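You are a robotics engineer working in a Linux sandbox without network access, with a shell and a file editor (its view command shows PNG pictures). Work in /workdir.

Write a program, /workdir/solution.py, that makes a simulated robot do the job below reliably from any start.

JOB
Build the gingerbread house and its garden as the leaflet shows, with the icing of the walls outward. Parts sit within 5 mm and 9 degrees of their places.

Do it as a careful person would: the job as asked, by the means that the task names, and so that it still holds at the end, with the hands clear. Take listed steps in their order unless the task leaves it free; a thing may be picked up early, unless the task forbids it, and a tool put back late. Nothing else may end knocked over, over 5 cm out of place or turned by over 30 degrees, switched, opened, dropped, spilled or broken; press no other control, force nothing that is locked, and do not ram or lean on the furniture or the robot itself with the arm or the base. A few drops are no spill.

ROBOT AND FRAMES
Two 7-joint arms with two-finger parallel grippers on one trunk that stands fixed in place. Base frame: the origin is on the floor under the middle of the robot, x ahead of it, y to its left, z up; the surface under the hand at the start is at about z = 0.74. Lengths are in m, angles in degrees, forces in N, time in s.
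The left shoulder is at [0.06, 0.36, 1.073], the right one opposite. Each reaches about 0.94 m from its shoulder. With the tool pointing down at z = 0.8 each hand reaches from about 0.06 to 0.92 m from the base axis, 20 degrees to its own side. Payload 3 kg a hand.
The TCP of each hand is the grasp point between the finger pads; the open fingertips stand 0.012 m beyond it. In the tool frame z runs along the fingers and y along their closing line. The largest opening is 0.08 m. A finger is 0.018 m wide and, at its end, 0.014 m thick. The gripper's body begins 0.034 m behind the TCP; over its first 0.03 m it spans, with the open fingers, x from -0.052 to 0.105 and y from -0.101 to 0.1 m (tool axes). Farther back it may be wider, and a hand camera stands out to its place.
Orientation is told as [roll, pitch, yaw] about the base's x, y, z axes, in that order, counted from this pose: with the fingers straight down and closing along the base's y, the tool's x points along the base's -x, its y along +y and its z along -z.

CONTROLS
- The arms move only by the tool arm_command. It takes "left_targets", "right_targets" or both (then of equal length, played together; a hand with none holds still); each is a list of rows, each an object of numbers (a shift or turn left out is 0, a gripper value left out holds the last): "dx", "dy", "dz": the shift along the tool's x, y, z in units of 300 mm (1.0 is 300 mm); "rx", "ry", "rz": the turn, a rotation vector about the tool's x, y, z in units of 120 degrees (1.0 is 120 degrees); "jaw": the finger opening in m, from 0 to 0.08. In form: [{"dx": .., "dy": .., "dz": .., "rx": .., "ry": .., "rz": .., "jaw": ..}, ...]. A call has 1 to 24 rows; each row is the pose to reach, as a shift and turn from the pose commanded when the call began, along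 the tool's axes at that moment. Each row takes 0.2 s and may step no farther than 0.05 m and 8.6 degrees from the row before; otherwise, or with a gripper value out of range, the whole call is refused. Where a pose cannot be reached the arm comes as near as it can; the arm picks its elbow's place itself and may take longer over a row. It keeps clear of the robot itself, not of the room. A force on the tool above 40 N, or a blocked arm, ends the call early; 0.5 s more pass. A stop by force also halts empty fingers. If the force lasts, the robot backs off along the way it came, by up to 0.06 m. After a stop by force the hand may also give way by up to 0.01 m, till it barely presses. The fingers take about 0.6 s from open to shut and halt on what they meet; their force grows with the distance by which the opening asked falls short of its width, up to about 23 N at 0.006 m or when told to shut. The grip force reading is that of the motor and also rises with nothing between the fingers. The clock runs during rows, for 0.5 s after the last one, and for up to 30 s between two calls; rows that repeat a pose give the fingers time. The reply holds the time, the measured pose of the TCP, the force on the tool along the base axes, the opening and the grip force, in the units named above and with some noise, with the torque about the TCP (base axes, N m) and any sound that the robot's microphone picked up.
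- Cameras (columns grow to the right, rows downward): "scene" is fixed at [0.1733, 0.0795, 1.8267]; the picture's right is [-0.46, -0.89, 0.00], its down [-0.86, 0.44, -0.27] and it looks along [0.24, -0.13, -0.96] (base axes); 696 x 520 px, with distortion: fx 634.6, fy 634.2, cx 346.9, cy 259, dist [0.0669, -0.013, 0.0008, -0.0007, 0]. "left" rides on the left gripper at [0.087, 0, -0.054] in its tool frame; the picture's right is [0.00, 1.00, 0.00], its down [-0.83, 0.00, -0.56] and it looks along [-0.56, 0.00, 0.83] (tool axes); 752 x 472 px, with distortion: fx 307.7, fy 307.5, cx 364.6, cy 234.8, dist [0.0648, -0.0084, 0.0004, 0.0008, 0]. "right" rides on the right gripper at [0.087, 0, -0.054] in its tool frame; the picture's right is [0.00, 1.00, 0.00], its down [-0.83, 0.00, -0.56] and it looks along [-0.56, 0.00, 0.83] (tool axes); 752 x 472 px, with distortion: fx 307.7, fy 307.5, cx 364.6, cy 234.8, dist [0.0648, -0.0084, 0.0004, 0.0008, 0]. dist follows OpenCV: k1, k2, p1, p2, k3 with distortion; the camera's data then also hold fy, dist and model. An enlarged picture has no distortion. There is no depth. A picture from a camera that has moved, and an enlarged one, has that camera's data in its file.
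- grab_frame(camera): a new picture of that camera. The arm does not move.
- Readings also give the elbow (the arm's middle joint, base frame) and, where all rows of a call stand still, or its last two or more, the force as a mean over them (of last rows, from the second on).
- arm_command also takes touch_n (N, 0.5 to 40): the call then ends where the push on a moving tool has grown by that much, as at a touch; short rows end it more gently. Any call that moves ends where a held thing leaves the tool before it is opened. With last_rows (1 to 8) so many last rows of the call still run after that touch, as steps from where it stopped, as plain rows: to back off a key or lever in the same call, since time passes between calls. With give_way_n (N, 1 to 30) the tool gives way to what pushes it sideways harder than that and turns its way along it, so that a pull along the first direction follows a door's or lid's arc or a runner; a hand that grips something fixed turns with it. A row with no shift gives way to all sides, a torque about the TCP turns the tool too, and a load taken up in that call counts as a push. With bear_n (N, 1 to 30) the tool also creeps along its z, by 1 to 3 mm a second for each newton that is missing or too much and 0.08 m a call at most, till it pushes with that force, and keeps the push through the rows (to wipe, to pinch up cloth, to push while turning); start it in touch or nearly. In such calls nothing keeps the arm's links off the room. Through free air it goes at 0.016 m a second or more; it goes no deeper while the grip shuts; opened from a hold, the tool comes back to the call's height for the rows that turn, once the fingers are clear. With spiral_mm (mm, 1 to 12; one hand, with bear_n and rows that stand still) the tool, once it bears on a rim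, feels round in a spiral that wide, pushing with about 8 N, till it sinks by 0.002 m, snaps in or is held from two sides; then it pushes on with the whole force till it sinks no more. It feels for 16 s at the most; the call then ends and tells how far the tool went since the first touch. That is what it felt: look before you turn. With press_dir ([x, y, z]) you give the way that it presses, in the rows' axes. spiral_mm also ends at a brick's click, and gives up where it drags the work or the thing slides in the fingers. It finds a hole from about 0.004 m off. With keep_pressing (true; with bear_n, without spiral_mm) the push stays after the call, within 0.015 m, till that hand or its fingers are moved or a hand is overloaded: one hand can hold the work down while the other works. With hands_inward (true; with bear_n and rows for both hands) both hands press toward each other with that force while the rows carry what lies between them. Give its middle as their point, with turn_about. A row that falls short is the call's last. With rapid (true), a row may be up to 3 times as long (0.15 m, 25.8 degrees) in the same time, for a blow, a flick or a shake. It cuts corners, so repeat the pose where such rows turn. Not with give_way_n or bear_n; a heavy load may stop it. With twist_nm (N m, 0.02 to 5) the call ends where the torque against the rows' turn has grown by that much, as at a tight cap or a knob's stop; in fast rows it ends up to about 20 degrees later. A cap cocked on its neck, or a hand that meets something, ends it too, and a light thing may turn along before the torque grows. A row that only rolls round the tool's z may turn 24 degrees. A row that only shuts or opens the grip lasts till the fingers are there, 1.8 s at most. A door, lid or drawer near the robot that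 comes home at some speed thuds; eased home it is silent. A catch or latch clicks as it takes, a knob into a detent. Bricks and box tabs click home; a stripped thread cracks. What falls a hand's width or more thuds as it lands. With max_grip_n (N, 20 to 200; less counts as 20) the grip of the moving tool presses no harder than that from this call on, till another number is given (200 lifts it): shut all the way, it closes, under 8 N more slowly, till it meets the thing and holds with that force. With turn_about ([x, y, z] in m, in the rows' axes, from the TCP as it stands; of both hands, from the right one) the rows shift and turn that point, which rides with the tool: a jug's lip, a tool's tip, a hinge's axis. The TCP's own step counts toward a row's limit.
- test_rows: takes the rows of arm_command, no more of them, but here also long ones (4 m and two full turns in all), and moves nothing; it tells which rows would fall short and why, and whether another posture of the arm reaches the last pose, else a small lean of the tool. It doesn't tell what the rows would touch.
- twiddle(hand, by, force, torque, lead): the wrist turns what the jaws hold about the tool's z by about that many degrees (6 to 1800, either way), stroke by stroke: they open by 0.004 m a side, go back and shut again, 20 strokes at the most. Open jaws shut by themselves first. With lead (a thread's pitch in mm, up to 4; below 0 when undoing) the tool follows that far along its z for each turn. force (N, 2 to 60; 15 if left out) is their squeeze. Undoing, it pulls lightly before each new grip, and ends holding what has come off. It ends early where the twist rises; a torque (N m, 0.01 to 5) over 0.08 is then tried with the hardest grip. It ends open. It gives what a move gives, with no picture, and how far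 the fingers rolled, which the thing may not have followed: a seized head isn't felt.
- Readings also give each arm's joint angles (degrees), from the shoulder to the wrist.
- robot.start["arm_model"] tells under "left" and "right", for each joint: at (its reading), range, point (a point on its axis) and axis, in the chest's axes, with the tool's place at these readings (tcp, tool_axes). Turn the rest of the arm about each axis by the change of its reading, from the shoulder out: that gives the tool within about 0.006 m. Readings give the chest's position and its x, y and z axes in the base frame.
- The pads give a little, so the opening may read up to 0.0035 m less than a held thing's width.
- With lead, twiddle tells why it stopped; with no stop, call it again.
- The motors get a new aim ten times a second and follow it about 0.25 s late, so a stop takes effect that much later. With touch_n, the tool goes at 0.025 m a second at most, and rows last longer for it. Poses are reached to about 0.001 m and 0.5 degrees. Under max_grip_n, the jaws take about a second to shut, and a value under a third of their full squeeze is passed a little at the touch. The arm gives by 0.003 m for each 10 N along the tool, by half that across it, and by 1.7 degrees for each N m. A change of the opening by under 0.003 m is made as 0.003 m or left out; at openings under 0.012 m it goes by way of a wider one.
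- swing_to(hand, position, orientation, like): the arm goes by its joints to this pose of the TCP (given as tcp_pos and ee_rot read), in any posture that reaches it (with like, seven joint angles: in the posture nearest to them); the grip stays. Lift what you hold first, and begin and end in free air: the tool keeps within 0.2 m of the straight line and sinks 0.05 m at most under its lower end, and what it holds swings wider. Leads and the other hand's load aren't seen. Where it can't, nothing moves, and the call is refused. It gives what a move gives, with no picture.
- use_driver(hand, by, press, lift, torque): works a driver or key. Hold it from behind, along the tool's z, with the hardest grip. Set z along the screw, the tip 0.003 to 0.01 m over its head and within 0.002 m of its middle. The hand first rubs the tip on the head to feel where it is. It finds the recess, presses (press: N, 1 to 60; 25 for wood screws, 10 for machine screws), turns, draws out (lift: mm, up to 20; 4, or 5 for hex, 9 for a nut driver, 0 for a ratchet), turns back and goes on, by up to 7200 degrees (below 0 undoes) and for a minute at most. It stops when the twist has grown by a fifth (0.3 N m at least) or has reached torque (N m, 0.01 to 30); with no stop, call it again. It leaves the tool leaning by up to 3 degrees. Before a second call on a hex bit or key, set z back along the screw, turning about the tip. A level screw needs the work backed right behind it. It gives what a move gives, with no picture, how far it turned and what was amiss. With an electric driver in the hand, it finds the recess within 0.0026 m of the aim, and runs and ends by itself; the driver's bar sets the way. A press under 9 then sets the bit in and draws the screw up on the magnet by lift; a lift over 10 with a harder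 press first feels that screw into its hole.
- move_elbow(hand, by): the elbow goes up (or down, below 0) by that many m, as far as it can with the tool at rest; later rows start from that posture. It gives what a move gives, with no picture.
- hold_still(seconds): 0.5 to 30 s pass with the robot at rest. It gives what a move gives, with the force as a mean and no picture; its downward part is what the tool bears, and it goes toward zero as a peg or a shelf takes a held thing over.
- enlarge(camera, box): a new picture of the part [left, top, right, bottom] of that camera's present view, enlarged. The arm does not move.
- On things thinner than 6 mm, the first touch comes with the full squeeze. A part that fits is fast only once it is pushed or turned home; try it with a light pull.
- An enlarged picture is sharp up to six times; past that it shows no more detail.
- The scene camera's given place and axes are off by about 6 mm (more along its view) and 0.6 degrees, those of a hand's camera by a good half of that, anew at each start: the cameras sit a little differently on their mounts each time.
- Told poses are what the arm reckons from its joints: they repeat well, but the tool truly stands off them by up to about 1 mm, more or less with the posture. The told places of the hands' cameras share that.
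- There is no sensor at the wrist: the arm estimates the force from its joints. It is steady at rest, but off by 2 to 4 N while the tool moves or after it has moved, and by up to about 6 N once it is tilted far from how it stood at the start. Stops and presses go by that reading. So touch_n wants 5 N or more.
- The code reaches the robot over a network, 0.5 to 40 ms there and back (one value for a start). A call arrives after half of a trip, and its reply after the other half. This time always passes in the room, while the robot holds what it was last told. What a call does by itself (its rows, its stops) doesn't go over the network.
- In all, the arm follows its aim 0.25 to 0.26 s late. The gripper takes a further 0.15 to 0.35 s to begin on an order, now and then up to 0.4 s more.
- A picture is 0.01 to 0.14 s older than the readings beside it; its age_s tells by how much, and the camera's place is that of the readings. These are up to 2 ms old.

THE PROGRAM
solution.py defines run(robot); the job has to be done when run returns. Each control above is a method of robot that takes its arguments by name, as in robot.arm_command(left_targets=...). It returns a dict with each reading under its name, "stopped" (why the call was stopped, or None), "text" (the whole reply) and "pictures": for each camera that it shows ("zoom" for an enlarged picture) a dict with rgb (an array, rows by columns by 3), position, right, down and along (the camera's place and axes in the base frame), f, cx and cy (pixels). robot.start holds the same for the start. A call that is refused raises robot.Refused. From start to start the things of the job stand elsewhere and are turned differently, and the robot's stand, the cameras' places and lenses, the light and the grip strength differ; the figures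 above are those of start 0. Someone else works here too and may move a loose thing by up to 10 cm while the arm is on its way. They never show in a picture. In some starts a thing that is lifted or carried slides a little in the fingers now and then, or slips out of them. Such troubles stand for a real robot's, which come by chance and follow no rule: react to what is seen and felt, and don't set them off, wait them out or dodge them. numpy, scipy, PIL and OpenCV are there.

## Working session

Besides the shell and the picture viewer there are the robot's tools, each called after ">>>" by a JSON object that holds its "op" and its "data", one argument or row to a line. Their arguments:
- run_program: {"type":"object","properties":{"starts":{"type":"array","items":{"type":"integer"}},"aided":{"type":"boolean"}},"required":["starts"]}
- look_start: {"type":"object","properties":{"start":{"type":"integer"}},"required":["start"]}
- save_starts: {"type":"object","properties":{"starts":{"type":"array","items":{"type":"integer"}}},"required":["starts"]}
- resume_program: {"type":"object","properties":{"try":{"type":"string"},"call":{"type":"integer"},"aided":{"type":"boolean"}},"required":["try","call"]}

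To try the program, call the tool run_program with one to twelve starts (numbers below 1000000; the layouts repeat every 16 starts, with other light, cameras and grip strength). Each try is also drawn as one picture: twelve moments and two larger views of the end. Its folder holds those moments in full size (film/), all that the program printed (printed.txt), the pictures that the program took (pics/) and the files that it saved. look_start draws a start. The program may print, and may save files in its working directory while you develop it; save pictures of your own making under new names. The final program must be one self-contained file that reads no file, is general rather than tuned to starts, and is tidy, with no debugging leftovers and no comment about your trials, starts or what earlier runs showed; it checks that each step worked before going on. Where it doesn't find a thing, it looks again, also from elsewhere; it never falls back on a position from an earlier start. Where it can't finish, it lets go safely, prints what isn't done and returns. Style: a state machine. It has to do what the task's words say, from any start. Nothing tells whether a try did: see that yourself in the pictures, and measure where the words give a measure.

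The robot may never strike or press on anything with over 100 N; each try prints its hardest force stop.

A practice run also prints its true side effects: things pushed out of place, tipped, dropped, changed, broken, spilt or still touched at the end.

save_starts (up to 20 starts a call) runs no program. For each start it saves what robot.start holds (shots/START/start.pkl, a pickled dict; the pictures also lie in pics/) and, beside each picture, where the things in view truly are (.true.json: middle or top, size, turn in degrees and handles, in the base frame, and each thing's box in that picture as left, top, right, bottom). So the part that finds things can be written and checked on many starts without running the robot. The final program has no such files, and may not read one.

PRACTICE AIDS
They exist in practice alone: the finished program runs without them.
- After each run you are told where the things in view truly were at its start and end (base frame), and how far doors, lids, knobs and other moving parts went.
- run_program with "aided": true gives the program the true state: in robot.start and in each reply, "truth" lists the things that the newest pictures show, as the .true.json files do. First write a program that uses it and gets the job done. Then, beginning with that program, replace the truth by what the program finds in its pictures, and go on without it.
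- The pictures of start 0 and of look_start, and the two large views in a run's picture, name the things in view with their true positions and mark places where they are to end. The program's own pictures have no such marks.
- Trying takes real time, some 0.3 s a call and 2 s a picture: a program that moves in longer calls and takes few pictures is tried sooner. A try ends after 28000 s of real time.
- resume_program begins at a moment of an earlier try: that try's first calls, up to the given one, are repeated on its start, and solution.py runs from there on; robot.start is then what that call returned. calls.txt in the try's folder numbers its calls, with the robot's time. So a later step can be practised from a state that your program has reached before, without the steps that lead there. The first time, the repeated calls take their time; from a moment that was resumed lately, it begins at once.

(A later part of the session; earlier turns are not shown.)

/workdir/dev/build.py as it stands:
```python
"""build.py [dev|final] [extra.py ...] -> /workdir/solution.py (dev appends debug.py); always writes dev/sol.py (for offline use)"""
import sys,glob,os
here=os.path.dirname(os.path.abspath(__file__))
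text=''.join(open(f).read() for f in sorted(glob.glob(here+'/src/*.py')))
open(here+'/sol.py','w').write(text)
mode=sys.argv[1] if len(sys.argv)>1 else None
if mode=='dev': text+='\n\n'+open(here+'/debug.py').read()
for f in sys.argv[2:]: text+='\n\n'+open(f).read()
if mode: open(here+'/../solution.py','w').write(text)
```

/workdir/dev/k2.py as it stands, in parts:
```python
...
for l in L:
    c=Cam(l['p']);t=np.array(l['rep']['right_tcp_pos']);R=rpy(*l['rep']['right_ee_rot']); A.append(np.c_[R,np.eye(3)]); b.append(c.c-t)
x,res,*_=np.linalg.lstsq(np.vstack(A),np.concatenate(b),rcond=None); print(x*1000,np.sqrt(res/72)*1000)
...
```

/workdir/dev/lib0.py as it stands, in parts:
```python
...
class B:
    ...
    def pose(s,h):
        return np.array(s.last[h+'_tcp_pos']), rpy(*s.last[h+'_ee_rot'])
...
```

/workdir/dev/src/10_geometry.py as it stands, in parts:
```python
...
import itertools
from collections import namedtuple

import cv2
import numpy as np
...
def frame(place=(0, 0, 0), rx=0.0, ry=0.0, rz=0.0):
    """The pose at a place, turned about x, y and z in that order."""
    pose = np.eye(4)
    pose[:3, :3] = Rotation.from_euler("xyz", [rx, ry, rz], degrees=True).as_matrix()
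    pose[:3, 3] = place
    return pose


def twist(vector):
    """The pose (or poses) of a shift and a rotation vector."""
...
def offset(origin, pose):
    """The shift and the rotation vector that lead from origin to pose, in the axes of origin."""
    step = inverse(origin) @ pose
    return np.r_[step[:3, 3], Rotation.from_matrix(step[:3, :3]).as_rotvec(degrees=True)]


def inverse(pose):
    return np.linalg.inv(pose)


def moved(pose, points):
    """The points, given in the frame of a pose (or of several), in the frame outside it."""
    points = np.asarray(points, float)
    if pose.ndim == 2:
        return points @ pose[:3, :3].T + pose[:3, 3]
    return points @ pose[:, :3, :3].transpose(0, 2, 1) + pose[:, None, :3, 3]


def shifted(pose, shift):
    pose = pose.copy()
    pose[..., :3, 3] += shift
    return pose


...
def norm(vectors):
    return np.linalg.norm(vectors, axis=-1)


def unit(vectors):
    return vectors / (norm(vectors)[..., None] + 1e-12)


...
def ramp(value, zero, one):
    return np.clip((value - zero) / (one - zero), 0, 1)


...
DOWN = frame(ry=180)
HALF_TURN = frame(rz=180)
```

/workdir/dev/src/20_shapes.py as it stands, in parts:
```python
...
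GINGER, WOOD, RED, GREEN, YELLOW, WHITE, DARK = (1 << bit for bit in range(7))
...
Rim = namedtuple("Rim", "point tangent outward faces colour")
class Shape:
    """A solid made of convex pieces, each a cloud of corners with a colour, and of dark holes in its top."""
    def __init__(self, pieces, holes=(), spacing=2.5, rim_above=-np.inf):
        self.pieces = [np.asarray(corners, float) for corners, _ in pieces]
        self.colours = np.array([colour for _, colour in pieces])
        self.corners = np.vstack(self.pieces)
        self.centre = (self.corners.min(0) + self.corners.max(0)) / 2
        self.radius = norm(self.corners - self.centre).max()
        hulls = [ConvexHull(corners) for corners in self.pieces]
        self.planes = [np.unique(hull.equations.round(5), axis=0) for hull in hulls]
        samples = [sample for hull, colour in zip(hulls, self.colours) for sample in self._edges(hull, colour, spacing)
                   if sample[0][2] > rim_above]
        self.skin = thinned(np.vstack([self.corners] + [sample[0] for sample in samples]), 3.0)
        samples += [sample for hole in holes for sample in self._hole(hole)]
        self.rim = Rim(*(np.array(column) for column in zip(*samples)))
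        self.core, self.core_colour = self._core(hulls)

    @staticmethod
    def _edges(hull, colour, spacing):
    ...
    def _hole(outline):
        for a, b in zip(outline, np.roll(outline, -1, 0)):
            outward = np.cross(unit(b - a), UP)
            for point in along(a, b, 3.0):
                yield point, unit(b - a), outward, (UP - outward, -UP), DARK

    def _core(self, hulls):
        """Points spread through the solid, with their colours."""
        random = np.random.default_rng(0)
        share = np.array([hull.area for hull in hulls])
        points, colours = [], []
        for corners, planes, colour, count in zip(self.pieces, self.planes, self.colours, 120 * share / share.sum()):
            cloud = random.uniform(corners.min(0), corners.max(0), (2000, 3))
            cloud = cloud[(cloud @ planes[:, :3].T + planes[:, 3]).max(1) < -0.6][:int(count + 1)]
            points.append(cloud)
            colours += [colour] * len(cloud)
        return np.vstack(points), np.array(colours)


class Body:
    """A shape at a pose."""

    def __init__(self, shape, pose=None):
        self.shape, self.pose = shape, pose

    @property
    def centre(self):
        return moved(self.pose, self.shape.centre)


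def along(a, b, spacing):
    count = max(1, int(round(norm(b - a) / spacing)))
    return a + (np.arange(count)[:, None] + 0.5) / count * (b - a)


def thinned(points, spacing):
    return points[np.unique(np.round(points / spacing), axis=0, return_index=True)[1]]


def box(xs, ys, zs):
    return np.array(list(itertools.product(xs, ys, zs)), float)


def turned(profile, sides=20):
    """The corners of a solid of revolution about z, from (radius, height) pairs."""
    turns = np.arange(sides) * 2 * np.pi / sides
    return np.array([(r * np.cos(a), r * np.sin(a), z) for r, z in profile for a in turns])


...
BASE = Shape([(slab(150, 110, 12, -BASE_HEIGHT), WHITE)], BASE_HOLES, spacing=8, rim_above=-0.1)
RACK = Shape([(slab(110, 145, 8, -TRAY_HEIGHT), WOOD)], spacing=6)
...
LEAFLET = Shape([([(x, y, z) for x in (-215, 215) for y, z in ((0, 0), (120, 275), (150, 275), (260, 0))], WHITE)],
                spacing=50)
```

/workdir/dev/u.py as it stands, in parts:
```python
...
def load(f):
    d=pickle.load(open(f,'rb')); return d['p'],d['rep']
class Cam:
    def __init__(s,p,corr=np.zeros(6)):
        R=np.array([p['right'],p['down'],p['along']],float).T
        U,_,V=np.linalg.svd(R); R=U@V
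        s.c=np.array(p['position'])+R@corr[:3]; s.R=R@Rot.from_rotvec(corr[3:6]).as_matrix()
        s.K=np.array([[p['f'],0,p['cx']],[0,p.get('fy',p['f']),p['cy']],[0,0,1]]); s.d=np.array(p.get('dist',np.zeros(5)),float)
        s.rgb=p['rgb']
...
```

View /workdir/pics/a.png

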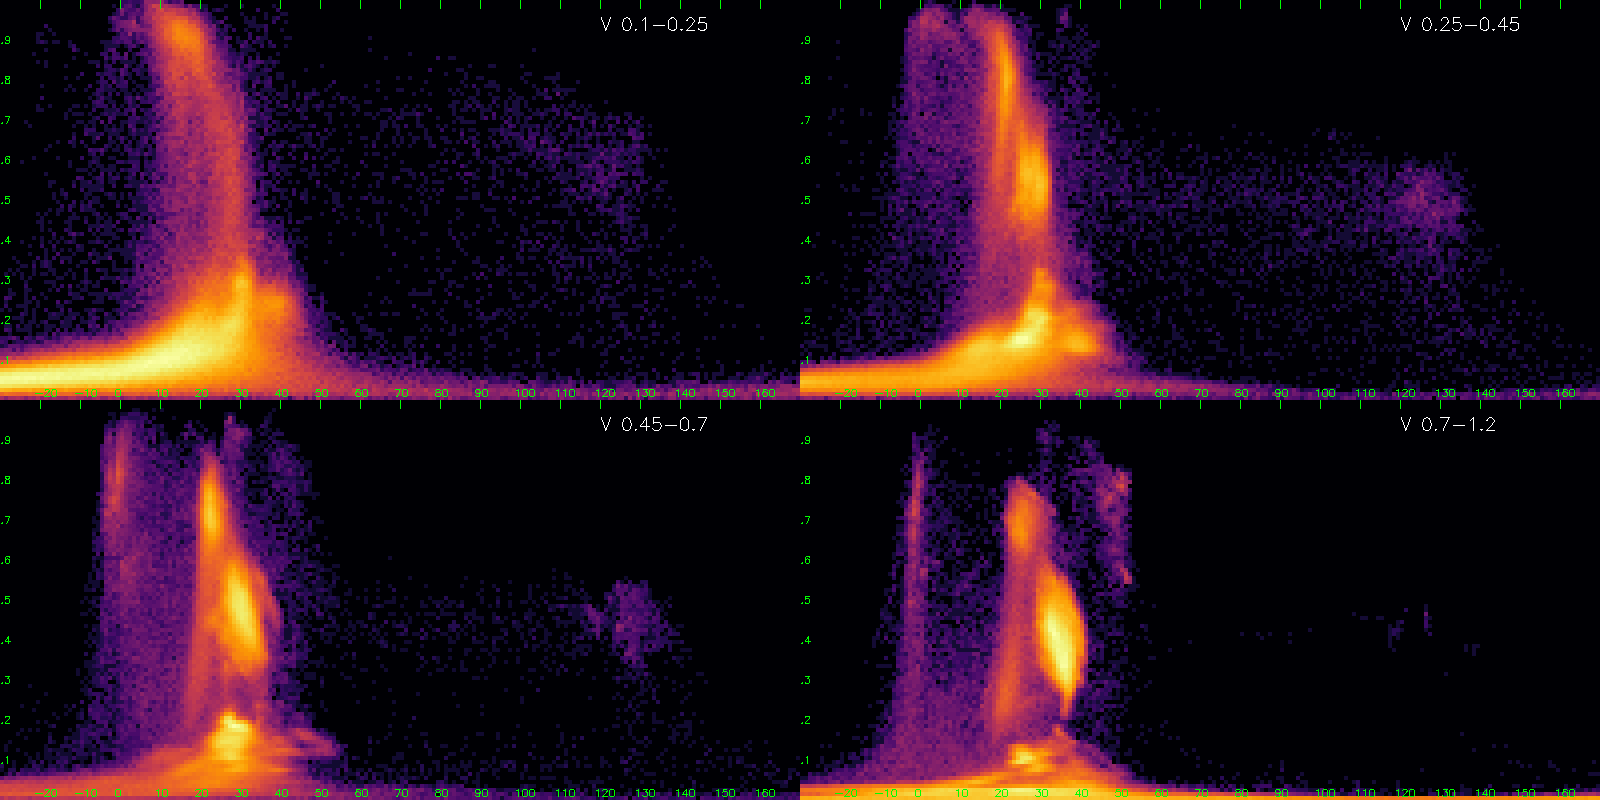

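```bash
cd /workdir/dev; python - <<'E'
import re
p='src/20_shapes.py'; t=open(p).read()
t=t.replace('''        hulls = [ConvexHull(corners) for corners in self.pieces]
        self.planes = [np.unique(hull.equations.round(5), axis=0) for hull in hulls]
        samples = [sample for hull, colour in zip(hulls, self.colours) for sample in self._edges(hull, colour, spacing)
                   if sample[0][2] > rim_above]
        self.skin = thinned(np.vstack([self.corners] + [sample[0] for sample in samples]), 3.0)
        samples += [sample for hole in holes for sample in self._hole(hole)]
        self.rim = Rim(*(np.array(column) for column in zip(*samples)))
        self.core, self.core_colour = self._core(hulls)
''','''        self.holes = holes
        self.hulls = [ConvexHull(corners) for corners in self.pieces]
        self.planes = [np.unique(hull.equations.round(5), axis=0) for hull in self.hulls]
        samples = [sample for hull, colour in zip(self.hulls, self.colours)
                   for sample in self._edges(hull, colour, spacing) if sample[0][2] > rim_above]
        samples += [sample for hole in holes for sample in self._hole(hole)]
        self.rim = Rim(*(np.array(column) for column in zip(*samples)))
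        self.core, self.core_colour = self._core()
''')
t=t.replace('''    def _core(self, hulls):''','''    def _core(self):''').replace("for hull in hulls])\n        points","for hull in self.hulls])\n        points")
t=t.replace('''        return np.vstack(points), np.array(colours)
''','''        return np.vstack(points), np.array(colours)

    @cached_property
    def skin(self):
        """The corners, and points along the edges and over the faces."""
        faces = [along(start, end, 5.0) for hull in self.hulls for a, b, c in hull.points[hull.simplices]
                 for start, end in zip(np.linspace(a, b, 24), np.linspace(a, c, 24))]
        return np.vstack([thinned(self.corners, 2.0), thinned(self.rim.point, 3.5), thinned(np.vstack(faces), 8.0)])
''')
t+='''
FINGER = Shape([(box((-9, 9), (0, 14.5), (-7, 12)), DARK),
                (np.vstack([box((-9, 9), (2, 15), (-7,)), box((-10.5, 10.5), (2, 26), (-25, -34))]), WHITE)])
PALM = Shape([(np.vstack([box((-19, 19), (-101, 101), (-34,)), box((-31, 31), (-101, 101), (-100, -110))]), WHITE),
              (box((-52, -20), (-16, 16), (-46, -82)), DARK),
              ([(x, y, -h) for x, h in ((76, 62), (97, 49), (111, 69), (91, 83)) for y in (-14, 14)], DARK),
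              ([(x, y, -h) for x, h in ((25, 88), (25, 102), (80, 66), (90, 80)) for y in (-10, 10)], DARK),
              (turned([(46, -105), (46, -160)], 12), WHITE)], spacing=4)
'''
open(p,'w').write(t)
p='src/10_geometry.py'; t=open(p).read()
t=t.replace("from collections import namedtuple\n","from collections import namedtuple\nfrom functools import cached_property\n")
open(p,'w').write(t)
E
cat > src/30_vision.py <<'E'


# --------------------------------------------------------------------------------------- vision

def likeness(rgb, white=200.0):
    """How much each pixel looks like each of the seven colours, from 0 to 1."""
    hue, sat, val = np.moveaxis(cv2.cvtColor(rgb / np.float32(255), cv2.COLOR_RGB2HSV), -1, 0)
    hue = (hue + 60) % 360 - 60
    lit = ramp(val, 0.04, 0.1)
    pale = rgb.min(-1) / white
    past_red = ramp(hue - np.minimum(5 + 14 * val, 12), -2.5, 2.5)
    past_ginger = ramp(hue - 15 * sat - 12 * val, 7.5, 13)
    past_wood = ramp(hue + 30 * sat, 56, 62) * ramp(hue, 33, 38)
    past_yellow = ramp(hue, 65, 85)
    return np.stack([past_red * (1 - past_ginger) * ramp(sat, 0.3, 0.5) * lit,
                     past_ginger * (1 - past_wood) * ramp(sat, 0.2, 0.32) * ramp(val, 0.08, 0.2),
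                     (1 - past_red) * ramp(hue, -25, -15) * ramp(sat, 0.22, 0.42) * ramp(val, 0.08, 0.18),
                     past_yellow * ramp(hue, 185, 165) * ramp(sat, 0.15, 0.3) * lit,
                     past_wood * (1 - past_yellow) * ramp(sat, 0.25, 0.4) * ramp(val, 0.15, 0.25),
                     ramp(pale, 0.42, 0.68) * ramp(sat, 0.33, 0.2),
                     ramp(pale, 0.62, 0.36)], -1).astype(np.float32)


def channels(colour):
    """The seven flags of a colour, or of each of several."""
    return (np.asarray(colour)[..., None] >> np.arange(7) & 1).astype(np.float32)


def cast(origin, rays, bodies):
    """For each ray: how far it gets, which of the bodies it meets (-1 for none) and the colour there."""
    reach, which, colour = np.full(len(rays), np.inf), np.full(len(rays), -1), np.zeros(len(rays), int)
    for index, body in enumerate(bodies):
        near = np.flatnonzero(norm(np.cross(rays, body.centre - origin)) < body.shape.radius)
        if not near.size:
            continue
        start, ways = moved(inverse(body.pose), origin), rays[near] @ body.pose[:3, :3]
        for planes, paint in zip(body.shape.planes, body.shape.colours):
            enter, leave = crossing(planes, start, ways)
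            hit = (enter < leave) & (enter > 10) & (enter < reach[near])
            reach[near[hit]], which[near[hit]], colour[near[hit]] = enter[hit], index, paint
    return reach, which, colour


def crossing(planes, starts, ways):
    """Where lines enter and leave a convex piece."""
    slope = ways @ planes[:, :3].T + 1e-9
    reach = -(starts @ planes[:, :3].T + planes[:, 3]) / slope
    return np.where(slope < 0, reach, -np.inf).max(-1), np.where(slope > 0, reach, np.inf).min(-1)


Edges = namedtuple("Edges", "point seen normal pixel expected")


class View:
    """A picture, the pose of its camera and the parts of the robot that may stand in it."""

    def __init__(self, picture, pose, gain, hands):
        self.rgb = cv2.GaussianBlur(picture["rgb"].astype(np.float32), (0, 0), 0.6) * np.float32(gain)
        self.pose, self.hands = pose, hands
        self.focus = np.array([picture["f"], picture.get("fy", picture["f"])])
        self.middle = np.array([picture["cx"], picture["cy"]]) - 0.5
        self.lens = np.array(picture.get("dist", np.zeros(5)))[:4]
        self.size = np.array(self.rgb.shape[1::-1])
        self.maps = {}

    @property
    def origin(self):
        return self.pose[:3, 3]

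    def project(self, points):
        """The pixels of points, and whether they lie in the picture."""
        local = moved(inverse(self.pose), points).astype(np.float32)
        depth = np.maximum(local[..., 2], 1)
        x, y = np.clip(local[..., 0] / depth, -1.6, 1.6), np.clip(local[..., 1] / depth, -1.6, 1.6)
        k1, k2, p1, p2 = self.lens.astype(np.float32)
        rr = x * x + y * y
        swell = 1 + rr * (k1 + k2 * rr)
        u = (x * swell + 2 * p1 * x * y + p2 * (rr + 2 * x * x)) * self.focus[0] + self.middle[0]
        v = (y * swell + 2 * p2 * x * y + p1 * (rr + 2 * y * y)) * self.focus[1] + self.middle[1]
        inside = (u > 0) & (v > 0) & (u < self.size[0] - 1) & (v < self.size[1] - 1) & (local[..., 2] > 10)
        return np.stack([u, v], -1).astype(np.float32), inside

    def sample(self, image, points):
        """The image at a two-dimensional array of points, and whether each lies in it."""
        pixels, inside = self.project(points)
        return cv2.remap(image, pixels, None, cv2.INTER_LINEAR), inside

    def map(self, colour):
        if colour not in self.maps:
            self.maps[colour] = np.minimum(likeness(self.rgb) @ channels(colour), 1)
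        return self.maps[colour]

    def sees(self, points, scene, margin=2.0):
        """Whether each point lies in the picture with nothing before it."""
        reach = cast(self.origin, unit(points - self.origin), scene + self.hands)[0]
        return self.project(points)[1] & (reach > norm(points - self.origin) - margin)

    def outline(self, body, scene):
        """The samples of the body's rim that stand out against what lies behind them."""
        rim, turn = body.shape.rim, body.pose[:3, :3]
        facing = np.einsum("sfk,sk->sf", rim.faces, moved(inverse(body.pose), self.origin) - rim.point) > 0
        index = np.flatnonzero(facing[:, 0] != facing[:, 1])
        points, tangents = moved(body.pose, rim.point[index]), rim.tangent[index] @ turn.T
        normals = unit(np.cross(tangents, points - self.origin))
        normals *= np.sign((normals * (rim.outward[index] @ turn.T)).sum(1))[:, None]
        depth = norm(points - self.origin)
        aside = np.maximum(0.8, 1.5 * depth / self.focus[0])[:, None] * normals
        reach, which, behind = (values.reshape(2, -1) for values in cast(
            self.origin, unit(np.vstack([points - aside, points + aside]) - self.origin), [body] + scene + self.hands))
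        colour = rim.colour[index] & ~behind[1]
        good = ((which[0] == 0) & (reach[1] > depth - 4) & (colour > 0) & self.project(points)[1]
                & (np.abs((tangents * unit(points - self.origin)).sum(1)) < 0.94))
        return index[good], points[good], tangents[good], normals[good], colour[good]

    def edges(self, body, scene, reach):
        """Looks across the body's outline, as far as reach, for the steps where its colour ends."""
        index, points, tangents, normals, colour = self.outline(body, scene)
        if len(index) < 4:
            return None
        pixel = np.median(norm(points - self.origin)) / self.focus[0]
        step = max(0.7 * pixel, reach / 12)
        across = np.arange(-int(reach / step) - 6, int(reach / step) + 7) * step
        rgb, inside = self.sample(self.rgb, points[:, None] + across[:, None] * normals[:, None])
        white = np.maximum(rgb.min(-1).max(-1), 110)[:, None]
        ours = np.minimum((likeness(rgb, white) * channels(colour)[:, None]).sum(-1), 1)
        drop = ndimage.correlate1d(ours, np.array([1, 1, 1, 0, -1, -1, -1]) / 3)[:, 5:-5]
        rows = np.arange(len(index))[:, None]
        best = np.argmax(drop * (1 - 0.35 * (across[5:-5] / (reach + step)) ** 2), 1)[:, None]
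        window = rgb[rows, best + np.arange(11)]
        change = unit(window[:, 1:4].mean(1) - window[:, 7:10].mean(1))
        slope = np.einsum("stk,sk->st", window[:, :-2] - window[:, 2:], change)
        peak = 2 + np.argmax(slope[:, 2:7], 1)[:, None]
        before, at, after = slope[rows, peak + (-1, 0, 1)].T
        fine = np.clip(0.5 * (before - after) / np.minimum(before - 2 * at + after, -1e-3), -1, 1)
        shift = across[(best + peak + 1)[:, 0]] + fine * step
        found = (drop[rows, best][:, 0] > 0.3) & inside[rows, best + 5][:, 0]
        seen = (points + shift[:, None] * normals)[found]
        expected = np.where(colour == body.shape.rim.colour[index], 1, 0.5).sum()
        return Edges(body.shape.rim.point[index[found]], seen, unit(np.cross(tangents[found], seen - self.origin)),
                     pixel, expected)

    def fill(self, body, scene):
        """The share of the body's visible area that has its colour, and the share of the body that is visible."""
        points = moved(body.pose, body.shape.core)
        _, which, colour = cast(self.origin, unit(points - self.origin), [body] + scene + self.hands)
        rgb, inside = self.sample(self.rgb, points[None])
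        shown = inside[0] & (which == 0)
        ours = np.minimum((likeness(rgb, 170.0)[0] * channels(colour)).sum(-1), 1)
        return ours[shown].sum() / max(shown.sum(), 1), shown.mean()


Fit = namedtuple("Fit", "pose quality last covariance")
FREE = (10, 10, 10, 20, 20, 20)
SLIDING = (10, 10, 0.5, 0.05, 0.05, 5)


def fit(body, views, scene, spread=FREE, reaches=(5, 3, 2, 1.5), axes=None):
    """Moves the body's outline onto the edges in the views.

    spread is how far it may shift along and turn about the given axes (else its own).  The result's quality,
    from 0 to 1, tells how well all views agree with it, and last the same for the last view alone.
    """
    axes = shifted(body.pose, body.centre - body.pose[:3, 3]) if axes is None else axes
    start, count = inverse(axes) @ body.pose, len(views)
    prior = np.r_[spread, np.repeat([0.7] * (count - 1) + [0.15], 3)] ** -2.0
    state, information = np.zeros(6 + 3 * count), np.diag(prior)

    def as_seen(k):
        return Body(body.shape, axes @ shifted(twist(state[:6]), state[6 + 3 * k:9 + 3 * k]) @ start)

    def misses(k, edges):
        points = moved(as_seen(k).pose, edges.point)
        return points, ((points - edges.seen) * edges.normal).sum(1)

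    found = {}
    for reach in reaches:
        found = {k: edges for k, view in enumerate(views) if (edges := view.edges(as_seen(k), scene, reach))}
        for tolerance in np.array([0.6, 0.35, 0.2, 0.2]) * reach:
            information, pull = np.diag(prior), -prior * state
            for k, edges in found.items():
                points, miss = misses(k, edges)
                normals = edges.normal @ axes[:3, :3]
                slopes = np.zeros((len(miss), len(state)))
                slopes[:, :3] = slopes[:, 6 + 3 * k:9 + 3 * k] = normals
                slopes[:, 3:6] = np.radians(np.cross(moved(inverse(axes), points) - state[:3], normals))
                weight = 1 / (1 + (miss / max(tolerance, 0.6 * edges.pixel)) ** 2) ** 1.5
                weight *= min(1, 60 / edges.expected) / (0.15 + 0.4 * edges.pixel) ** 2
                information += slopes.T * weight @ slopes
                pull -= slopes.T * weight @ miss
            state += np.linalg.solve(information, pull)
    scores = np.zeros((count, 2))
    for k, edges in found.items():
        support = ramp(np.abs(misses(k, edges)[1]) / (0.3 + 0.7 * edges.pixel), 2, 1).sum() / edges.expected
        fill, shown = views[k].fill(as_seen(k), scene)
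        scores[k] = min(support, 1) * ramp(fill, 0.1, 0.75), shown
    quality = scores[:, 0] @ scores[:, 1] / max(scores[:, 1].sum(), 0.25)
    return Fit(axes @ twist(state[:6]) @ start, quality, scores[-1, 0], np.linalg.inv(information)[:6, :6])


def plan_view(views, colour, xs, ys, z):
    """What the views show of a colour on a level, as an array over (y, x) from -1 to 1; 0 where none sees it."""
    points = np.stack(np.broadcast_arrays(xs[None, :], ys[:, None], z), -1)
    total, count = 0.0, 0.0
    for view in views:
        values, inside = view.sample(view.map(colour), points)
        total, count = total + (2 * values - 1) * inside, count + inside
    return np.float32(total / np.maximum(count, 1))


def match_template(views, colour, z, template, area, step, yaws, count=1):
    """The best places and turns, as (score, pose), of a template on a level: a function of x and y to weights."""
    xs, ys = np.arange(*area[0], step), np.arange(*area[1], step)
    top = plan_view(views, colour, xs, ys, z)
    x, y = np.meshgrid(*[np.arange(-int(230 / step), int(230 / step) + 1) * step] * 2)
    best, turn = np.full(top.shape, -1, np.float32), np.zeros(top.shape)
    for yaw in yaws:
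        cos, sin = np.cos(np.radians(yaw)), np.sin(np.radians(yaw))
        weights = np.float32(template(cos * x + sin * y, cos * y - sin * x))
        score = cv2.filter2D(top, -1, weights / np.abs(weights).sum(), borderType=cv2.BORDER_CONSTANT)
        turn[score > best] = yaw
        best = np.maximum(best, score)
    peaks = []
    for _ in range(count):
        row, column = np.unravel_index(np.argmax(best), best.shape)
        peaks.append((best[row, column], frame((xs[column], ys[row], z), rz=turn[row, column])))
        best[np.hypot(xs - xs[column], ys[:, None] - ys[row]) < 200] = -1
    return peaks


def slab_template(shape):
    """Weights for the top of a slab: for its face, against a band round it and against its holes."""
    def weights(x, y):
        beyond = np.maximum(np.abs(x) - shape.corners[:, 0].max(), np.abs(y) - shape.corners[:, 1].max())
        result = np.select([beyond < -20, beyond < 0, beyond < 16], [0.25, 1.0, -1.0])
        for hole in shape.holes:
            (x0, y0, _), (x1, y1, _) = hole.min(0), hole.max(0)
            result[(x > x0) & (x < x1) & (y > y0) & (y < y1)] = -4
        return result
    return weights


def leaflet_template(x, y):
    """Weights for the foot of a leaflet that leans toward +y."""
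    return np.select([(np.abs(x) < 205) & (y > 0) & (y < 30), (np.abs(x) < 228) & (y > -18) & (y < 10)], [1.0, -1.0])
E
cat > off.py <<'E'
"""offline helpers"""
import pickle,time,sys,os
from sol import *
np.set_printoptions(precision=2,suppress=True,linewidth=170)
def campose(p):
    T=np.eye(4); T[:3,:3]=Rotation.from_matrix(np.array([p['right'],p['down'],p['along']]).T).as_matrix(); T[:3,3]=np.array(p['position'])*1000; return T
def toolpose(rep,h): return frame(np.array(rep[h+'_tcp_pos'])*1000,*rep[h+'_ee_rot'])@DOWN
def handbodies(T,w): return [Body(PALM,T),Body(FINGER,T@frame((0,w/2,0))),Body(FINGER,T@HALF_TURN@frame((0,w/2,0)))]
def mkview(e,corr=None,gain=1):
    T=campose(e['p']); T=T if corr is None else corr(e['h'],T)
    return View(e['p'],T,gain,handbodies(toolpose(e['rep'],e['h']),e['rep'][e['h']+'_grip_width']*1000))
def draw(view,bodies,scene=None,zoom=1,crop=None,edges=False,size=None):
    im=np.clip(view.rgb,0,255).astype(np.uint8)[...,::-1].copy(); o=np.zeros(2)
    if crop is not None:
        c,ins=view.project(crop.centre[None]); r=1.35*crop.shape.radius*view.focus[0]/norm(crop.centre-view.origin)+6
        if size: zoom=size/(2*r)
        o=c[0]-r; n=size or int(2*r*zoom)
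        im=cv2.warpAffine(im,np.array([[zoom,0,-o[0]*zoom],[0,zoom,-o[1]*zoom]],float),(n,n),flags=cv2.INTER_CUBIC)
    elif zoom!=1: im=cv2.warpAffine(im,np.array([[zoom,0,0],[0,zoom,0]],float),(int(im.shape[1]*zoom),int(im.shape[0]*zoom)),flags=cv2.INTER_CUBIC)
    for b in bodies:
        sc=[x for x in (scene if scene is not None else bodies) if x is not b and x.shape is not b.shape or norm(x.centre-b.centre)>12]
        pts=view.outline(b,sc)[1]
        for u in view.project(pts)[0]: cv2.circle(im,tuple(((u-o)*zoom*8).astype(int)),6,(255,255,0),-1,cv2.LINE_AA,3)
        if edges and (e:=view.edges(b,sc,2)):
            for u in view.project(e.seen)[0]: cv2.circle(im,tuple(((u-o)*zoom*8).astype(int)),6,(255,0,255),-1,cv2.LINE_AA,3)
    return im
def grid(ims,cols,f='/workdir/pics/a.png',scale=1):
    h=max(i.shape[0] for i in ims);w=max(i.shape[1] for i in ims);rows=-(-len(ims)//cols)
    M=np.zeros((h*rows,w*cols,3),np.uint8)
    for k,i in enumerate(ims): M[k//cols*h:k//cols*h+i.shape[0],k%cols*w:k%cols*w+i.shape[1]]=i
    if scale!=1: M=cv2.resize(M,None,fx=scale,fy=scale,interpolation=cv2.INTER_AREA)
    cv2.imwrite(f,M)
def label(im,s): cv2.putText(im,s,(2,12),0,.42,(0,0,0),3); cv2.putText(im,s,(2,12),0,.42,(0,255,255),1); return im
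def py(T): return np.r_[T[:3,3],Rotation.from_matrix(T[:3,:3]).as_euler('xyz',degrees=True)]
E
cat > t1.py <<'E'
from off import *
ims=[]
for s in [21,22,23,24,26,27,28,30]:
    L=pickle.load(open(f'/workdir/runs/009_start{s}/log.pkl','rb')); t0=time.time()
    V=[mkview(e) for e in L if e['tag']=='over']
    area=((150,950),(-750,750))
    (sb,B),=match_template(V,WHITE,760,slab_template(BASE),area,4,range(0,360,3))
    tr=match_template(V,WOOD|GINGER,758,slab_template(RACK),area,4,range(-180,0,3),3)
    lf=match_template(V,WHITE,740,leaflet_template,area,4,range(-130,-50,2),3)
    T={t['name']:t for e in L for t in e['truth']}
    print(s,round(time.time()-t0,1),sb.round(2),py(B)[[0,1,5]],T['iced house base']['centre'],T['iced house base']['yaw'],[(round(float(a),2),*py(b)[[0,1,5]].round().tolist()) for a,b in tr+lf])
    bodies=[Body(BASE,B)]+[Body(RACK,b) for a,b in tr[:2]]+[Body(LEAFLET,b) for a,b in lf[:2]]
    ims+=[draw(v,bodies,[]) for v in V]
grid(ims,4,scale=.62)
E
python build.py; python t1.py
```

```text
21 1.2 0.66 [418.  26. 177.] [0.42, 0.025, 0.75] 178.0 [(0.77, 434.0, 318.0, -99.0), (0.58, 442.0, -266.0, -90.0), (0.21, 606.0, -658.0, -90.0), (0.79, 638.0, 70.0, -90.0), (0.46, 262.0, -2.0, -92.0), (0.4, 646.0, 270.0, -92.0)]
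22 1.2 0.68 [582. -18. -90.] [0.584, -0.016, 0.75] -91.0 [(0.67, 546.0, 270.0, -90.0), (0.56, 542.0, -322.0, -90.0), (0.21, 234.0, 386.0, -180.0), (0.52, 474.0, 14.0, -92.0), (0.49, 778.0, -30.0, -92.0), (0.49, 802.0, 654.0, -130.0)]
23 1.1 0.7 [ 470. -118.  -90.] [0.471, -0.118, 0.75] -89.0 [(0.81, 434.0, 170.0, -93.0), (0.8, 442.0, -422.0, -93.0), (0.14, 222.0, -414.0, -93.0), (0.61, 670.0, -114.0, -102.0), (0.53, 762.0, 542.0, -90.0), (0.46, 886.0, -710.0, -52.0)]
24 1.2 0.65 [578.  46.  18.] [0.577, 0.043, 0.75] 18.0 [(0.72, 598.0, -266.0, -90.0), (0.72, 590.0, 326.0, -90.0), (0.06, 234.0, -750.0, -108.0), (0.52, 794.0, -26.0, -86.0), (0.45, 406.0, 78.0, -70.0), (0.38, 814.0, 682.0, -130.0)]
26 1.3 0.72 [510.  34. -90.] [0.515, 0.03, 0.75] -90.0 [(0.77, 494.0, 330.0, -90.0), (0.73, 494.0, -266.0, -90.0), (0.06, 226.0, -750.0, -108.0), (0.62, 714.0, 30.0, -92.0), (0.51, 402.0, -10.0, -90.0), (0.45, 234.0, -502.0, -88.0)]
27 1.1 0.6 [566. -54.  90.] [0.567, -0.053, 0.75] 91.0 [(0.73, 542.0, 222.0, -90.0), (0.67, 542.0, -382.0, -90.0), (0.24, 234.0, 430.0, -180.0), (0.61, 454.0, -98.0, -90.0), (0.52, 874.0, 706.0, -130.0), (0.45, 766.0, -218.0, -90.0)]
28 1.2 0.45 [614. -10. -84.] [0.615, -0.011, 0.75] -86.0 [(0.73, 574.0, 282.0, -90.0), (0.66, 598.0, -322.0, -90.0), (0.06, 226.0, -750.0, -108.0), (0.53, 794.0, 86.0, -98.0), (0.5, 234.0, -482.0, -88.0), (0.48, 510.0, -70.0, -84.0)]
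30 1.1 0.67 [ 474. -106.  -87.] [0.478, -0.105, 0.75] -88.0 [(0.81, 442.0, 178.0, -90.0), (0.74, 418.0, -426.0, -90.0), (0.14, 194.0, -426.0, -90.0), (0.58, 666.0, -110.0, -104.0), (0.51, 762.0, 558.0, -90.0), (0.51, 366.0, -158.0, -90.0)]
```

View /workdir/pics/a.png

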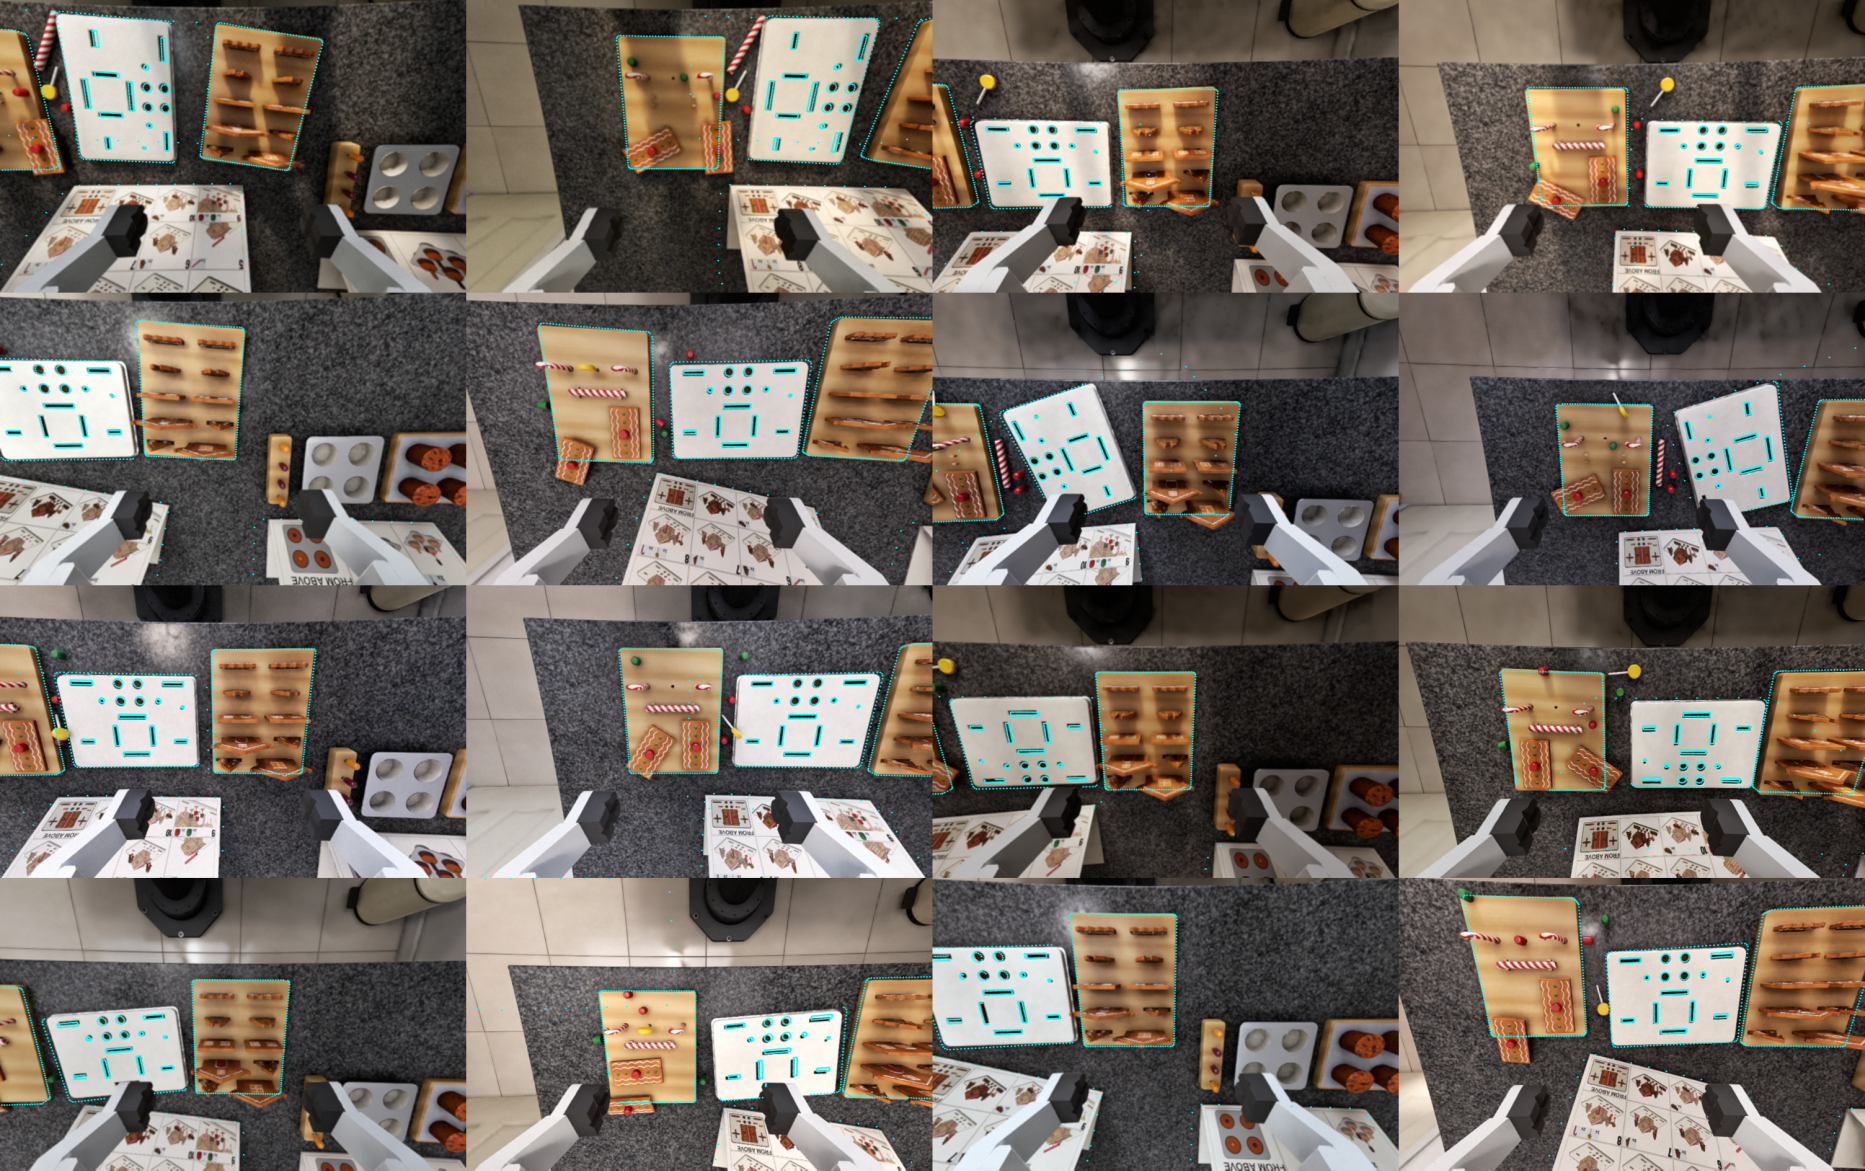

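```bash
cd /workdir/dev; python - <<'E'
p='src/30_vision.py'; t=open(p).read()
t=t.replace('''    def map(self, colour):
        if colour not in self.maps:
            self.maps[colour] = np.minimum(likeness(self.rgb) @ channels(colour), 1)
        return self.maps[colour]
''','''    def cover(self, bodies):
        """The pixels that the bodies take up."""
        mask = np.zeros(self.rgb.shape[:2], np.uint8)
        for body in bodies:
            for corners in body.shape.pieces:
                pixels, inside = self.project(moved(body.pose, np.linspace(corners, corners.mean(0), 3).reshape(-1, 3)))
                if inside.any():
                    cv2.fillConvexPoly(mask, cv2.convexHull(np.int32(pixels + 0.5)), 1)
        return cv2.dilate(mask, np.ones((5, 5))) > 0

    def map(self, colour):
        """A picture of 1 where the colour is, -1 where it is not and 0 where the robot hides the view."""
        if colour not in self.maps:
            ours = np.minimum(likeness(self.rgb) @ channels(colour), 1)
            self.maps[colour] = np.float32((2 * ours - 1) * ~self.cover(self.hands))
        return self.maps[colour]
''')
t=t.replace('''    total, count = 0.0, 0.0
    for view in views:
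        values, inside = view.sample(view.map(colour), points)
        total, count = total + (2 * values - 1) * inside, count + inside
    return np.float32(total / np.maximum(count, 1))
''','''    values = np.array([view.sample(view.map(colour), points)[0] for view in views])
    return np.float32(values.sum(0) / np.maximum((values != 0).sum(0), 1))
''')
t=t.replace('''    return np.select([(np.abs(x) < 205) & (y > 0) & (y < 30), (np.abs(x) < 228) & (y > -18) & (y < 10)], [1.0, -1.0])
''','''    return np.select([(np.abs(x) < 205) & (y > 0) & (y < 30), (np.abs(x) < 228) & (y > -22) & (y < 8)], [1.0, -1.0])


def calibrate(shots, base):
    """The errors of the cameras' mounts, the offsets of the arms and the pose of the base.

    Each shot is (arm number, pose of the camera as told, fit of the base in its picture).
    """
    jitter = np.diag([0.35, 0.35, 0.35, 0.06, 0.06, 0.06]) ** 2
    whiten = [np.linalg.cholesky(np.linalg.inv(2 * found.covariance + jitter)).T for _, _, found in shots]
    spread = np.array([4, 4, 5, 0.6, 0.6, 0.6] * 2 + [1.0] * 6 + [50, 50, 1.0, 20])

    def unpack(x):
        return twist(x[:12].reshape(2, 6)), x[12:18].reshape(2, 3), base @ frame(x[18:21], rz=x[21])

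    def errors(x):
        mounts, shifts, pose = unpack(x)
        misses = [weight @ offset(found.pose, told @ inverse(shifted(told @ mounts[arm], shifts[arm])) @ pose)
                  for (arm, told, found), weight in zip(shots, whiten)]
        return np.concatenate(misses + [x / spread])

    return unpack(least_squares(errors, np.zeros(22), loss="soft_l1", f_scale=2.0).x)
''')
open(p,'w').write(t)
E
cat > t2.py <<'E'
from off import *
ims=[];CAL={}
for s in [21,22,23,24,26,27,28,30]:
    L=pickle.load(open(f'/workdir/runs/009_start{s}/log.pkl','rb')); t0=time.time()
    V=[mkview(e) for e in L if e['tag']=='over']
    area=((150,950),(-750,750))
    (sb,B),=match_template(V,WHITE,760,slab_template(BASE),area,4,range(0,360,3))
    B=fit(Body(BASE,B),V,[],SLIDING,(12,6,4)).pose
    shots=[];G={}
    for e in L:
        if e['tag']!='cal': continue
        v=mkview(e)
        f=fit(Body(BASE,B),[v],[],(10,10,8,.7,.7,3),(12,6,3))
        f=fit(Body(BASE,f.pose),[v],[],FREE,(2,1.5))
        shots.append((int(e['h']=='right'),v.pose,f))
        rgb,ins=v.sample(v.rgb,moved(f.pose,BASE.core*(1,1,0))[None]); G.setdefault(e['h'],[]).append(np.median(rgb[ins],0))
    G={h:np.median([g.mean()/g for g in G[h]],0) for h in G}
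    M,S,B=calibrate(shots,B)
    print(s,round(time.time()-t0,1),np.array([f.quality for _,_,f in shots]),py(B)[[0,1,2,5]],py(M[0]),py(M[1]),S[0]-S[1])
    R=np.array([offset(B,shifted(T@M[a],S[a])@inverse(T)@f.pose) for a,T,f in shots]); print('   rms',R.std(0),np.sqrt(np.diag(shots[2][2].covariance)))
    CAL[s]=(M,S,B,G)
    corr=lambda h,T: shifted(T@M[int(h=='right')],S[int(h=='right')])
    V=[mkview(e,corr,G[e['h']]) for e in L if e['tag'] in('over','cal')]
    back=moved(B,BASE.corners)[:,0].max()
    lf=match_template(V,WHITE,740,leaflet_template,((back-40,1000),(-700,900)),4,range(-130,-50,2),3)
    print('   ',[(round(float(a),2),*py(b)[[0,1,5]].round().tolist()) for a,b in lf])
    ims+=[draw(V[k],[Body(BASE,B),Body(LEAFLET,lf[0][1])],[]) for k in (1,4)]
    for k,im in zip((1,4),ims[-2:]):
        c=moved(lf[0][1],[(-210,0,0),(210,0,0),(210,120,275),(-210,120,275)])
        for a,b in zip(c,np.roll(c,1,0)):
            u,ins=V[k].project(np.linspace(a,b,200))
            for q in u[ins]: cv2.circle(im,tuple(q.astype(int)),1,(0,0,255),-1)
pickle.dump(CAL,open('cal009.pkl','wb'))
grid(ims,4,scale=.62)
E
python build.py; python t2.py
```

```text
21 1.2 [0.77 0.81 0.86 0.77 0.78 0.77 0.82 0.8  0.83 0.8 ] [419.4   24.24 760.65 178.09] [ 1.5  -0.66  2.08 -0.39 -0.24 -0.18] [-3.97 -3.15  1.02 -0.63  0.06  0.02] [ 0.14  0.48 -0.14]
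   rms [0.39 0.3  0.58 0.64 0.35 0.13] [0.33 0.28 0.41 0.19 0.15 0.11]
    [(0.86, 644.0, 84.0, -92.0), (0.49, 920.0, 732.0, -130.0), (0.49, 644.0, -116.0, -90.0)]
22 1.2 [0.78 0.8  0.86 0.79 0.76 0.78 0.82 0.86 0.76 0.76] [583.12 -16.09 759.61 -90.62] [ 0.44  0.9  -3.19 -0.2   0.12 -0.26] [ 3.74 -1.76  1.07 -0.2  -0.24 -0.17] [-0.25  0.33  0.06]
   rms [0.25 0.16 0.38 0.4  0.3  0.13] [0.35 0.3  0.45 0.21 0.16 0.1 ]
    [(0.87, 778.0, -28.0, -92.0), (0.49, 778.0, -228.0, -90.0), (0.48, 874.0, 692.0, -90.0)]
23 1.2 [0.78 0.8  0.9  0.83 0.77 0.79 0.81 0.82 0.81 0.77] [ 470.58 -118.    759.74  -89.18] [ 0.66  0.41 -2.26 -0.53  0.16  0.08] [ 0.73 -1.18 -1.76  0.13 -0.07  0.02] [-0.02 -0.27  0.04]
   rms [0.16 0.15 0.39 0.16 0.16 0.04] [0.3  0.28 0.39 0.19 0.15 0.11]
    [(0.86, 678.0, -96.0, -104.0), (0.72, 774.0, 596.0, -90.0), (0.46, 634.0, -292.0, -102.0)]
24 1.1 [0.77 0.79 0.78 0.78 0.76 0.76 0.79 0.81 0.79 0.76] [576.72  43.85 759.82  17.71] [-1.19  1.48 -0.64  0.21 -0.09 -0.13] [ 0.7  -0.86  0.18  0.07 -0.11 -0.49] [ 0.57  0.3  -0.19]
   rms [0.18 0.14 0.3  0.08 0.09 0.02] [0.27 0.42 0.5  0.19 0.18 0.13]
    [(0.91, 790.0, -12.0, -86.0), (0.5, 810.0, -212.0, -84.0), (0.43, 930.0, 728.0, -90.0)]
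26 1.1 [0.79 0.81 0.83 0.82 0.77 0.78 0.81 0.81 0.8  0.77] [514.36  29.68 759.66 -89.94] [-0.86 -1.38 -0.13 -0.37 -0.16 -0.05] [-1.68 -0.93  3.11 -0.33 -0.06 -0.03] [-0.42  0.69 -0.52]
   rms [0.07 0.22 0.21 0.07 0.05 0.03] [0.32 0.28 0.4  0.19 0.19 0.11]
    [(0.87, 716.0, 28.0, -92.0), (0.6, 820.0, 724.0, -90.0), (0.5, 720.0, -172.0, -90.0)]
27 1.2 [0.8  0.84 0.83 0.81 0.77 0.76 0.8  0.79 0.77 0.77] [566.58 -53.44 760.14  91.16] [ 0.72 -0.63 -1.16 -0.54  0.3  -0.22] [ 0.99 -1.72  8.23  0.21  0.27 -0.34] [0.58 0.83 0.13]
   rms [0.27 0.23 0.57 0.52 0.24 0.1 ] [0.37 0.35 0.51 0.2  0.16 0.13]
    [(0.89, 763.0, -132.0, -86.0), (0.47, 779.0, -332.0, -84.0), (0.46, 751.0, 68.0, -88.0)]
28 1.1 [0.8  0.89 0.81 0.76 0.78 0.85 0.79 0.8  0.76] [613.97 -10.02 758.93 -85.4 ] [-1.32 -2.08 -0.61 -0.49 -0.09 -0.13] [ 3.35 -0.04  1.07  0.46  0.31  0.07] [ 1.44 -0.49  0.51]
   rms [0.11 0.14 0.19 0.19 0.15 0.05] [0.3  0.34 0.59 0.27 0.23 0.14]
    [(0.84, 799.0, 100.0, -98.0), (0.68, 927.0, 680.0, -90.0), (0.45, 775.0, -100.0, -96.0)]
30 1.2 [0.78 0.8  0.88 0.81 0.77 0.78 0.81 0.81 0.8  0.77] [ 478.59 -104.48  759.29  -88.48] [-1.51  3.21 -0.57 -0.29  0.06  0.02] [-1.03 -1.39  3.08 -0.43  0.36  0.26] [ 0.52 -0.4  -0.26]
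   rms [0.13 0.14 0.38 0.06 0.11 0.04] [0.33 0.28 0.42 0.21 0.2  0.11]
    [(0.88, 676.0, -100.0, -106.0), (0.65, 776.0, 596.0, -90.0), (0.45, 732.0, 92.0, -106.0)]
```

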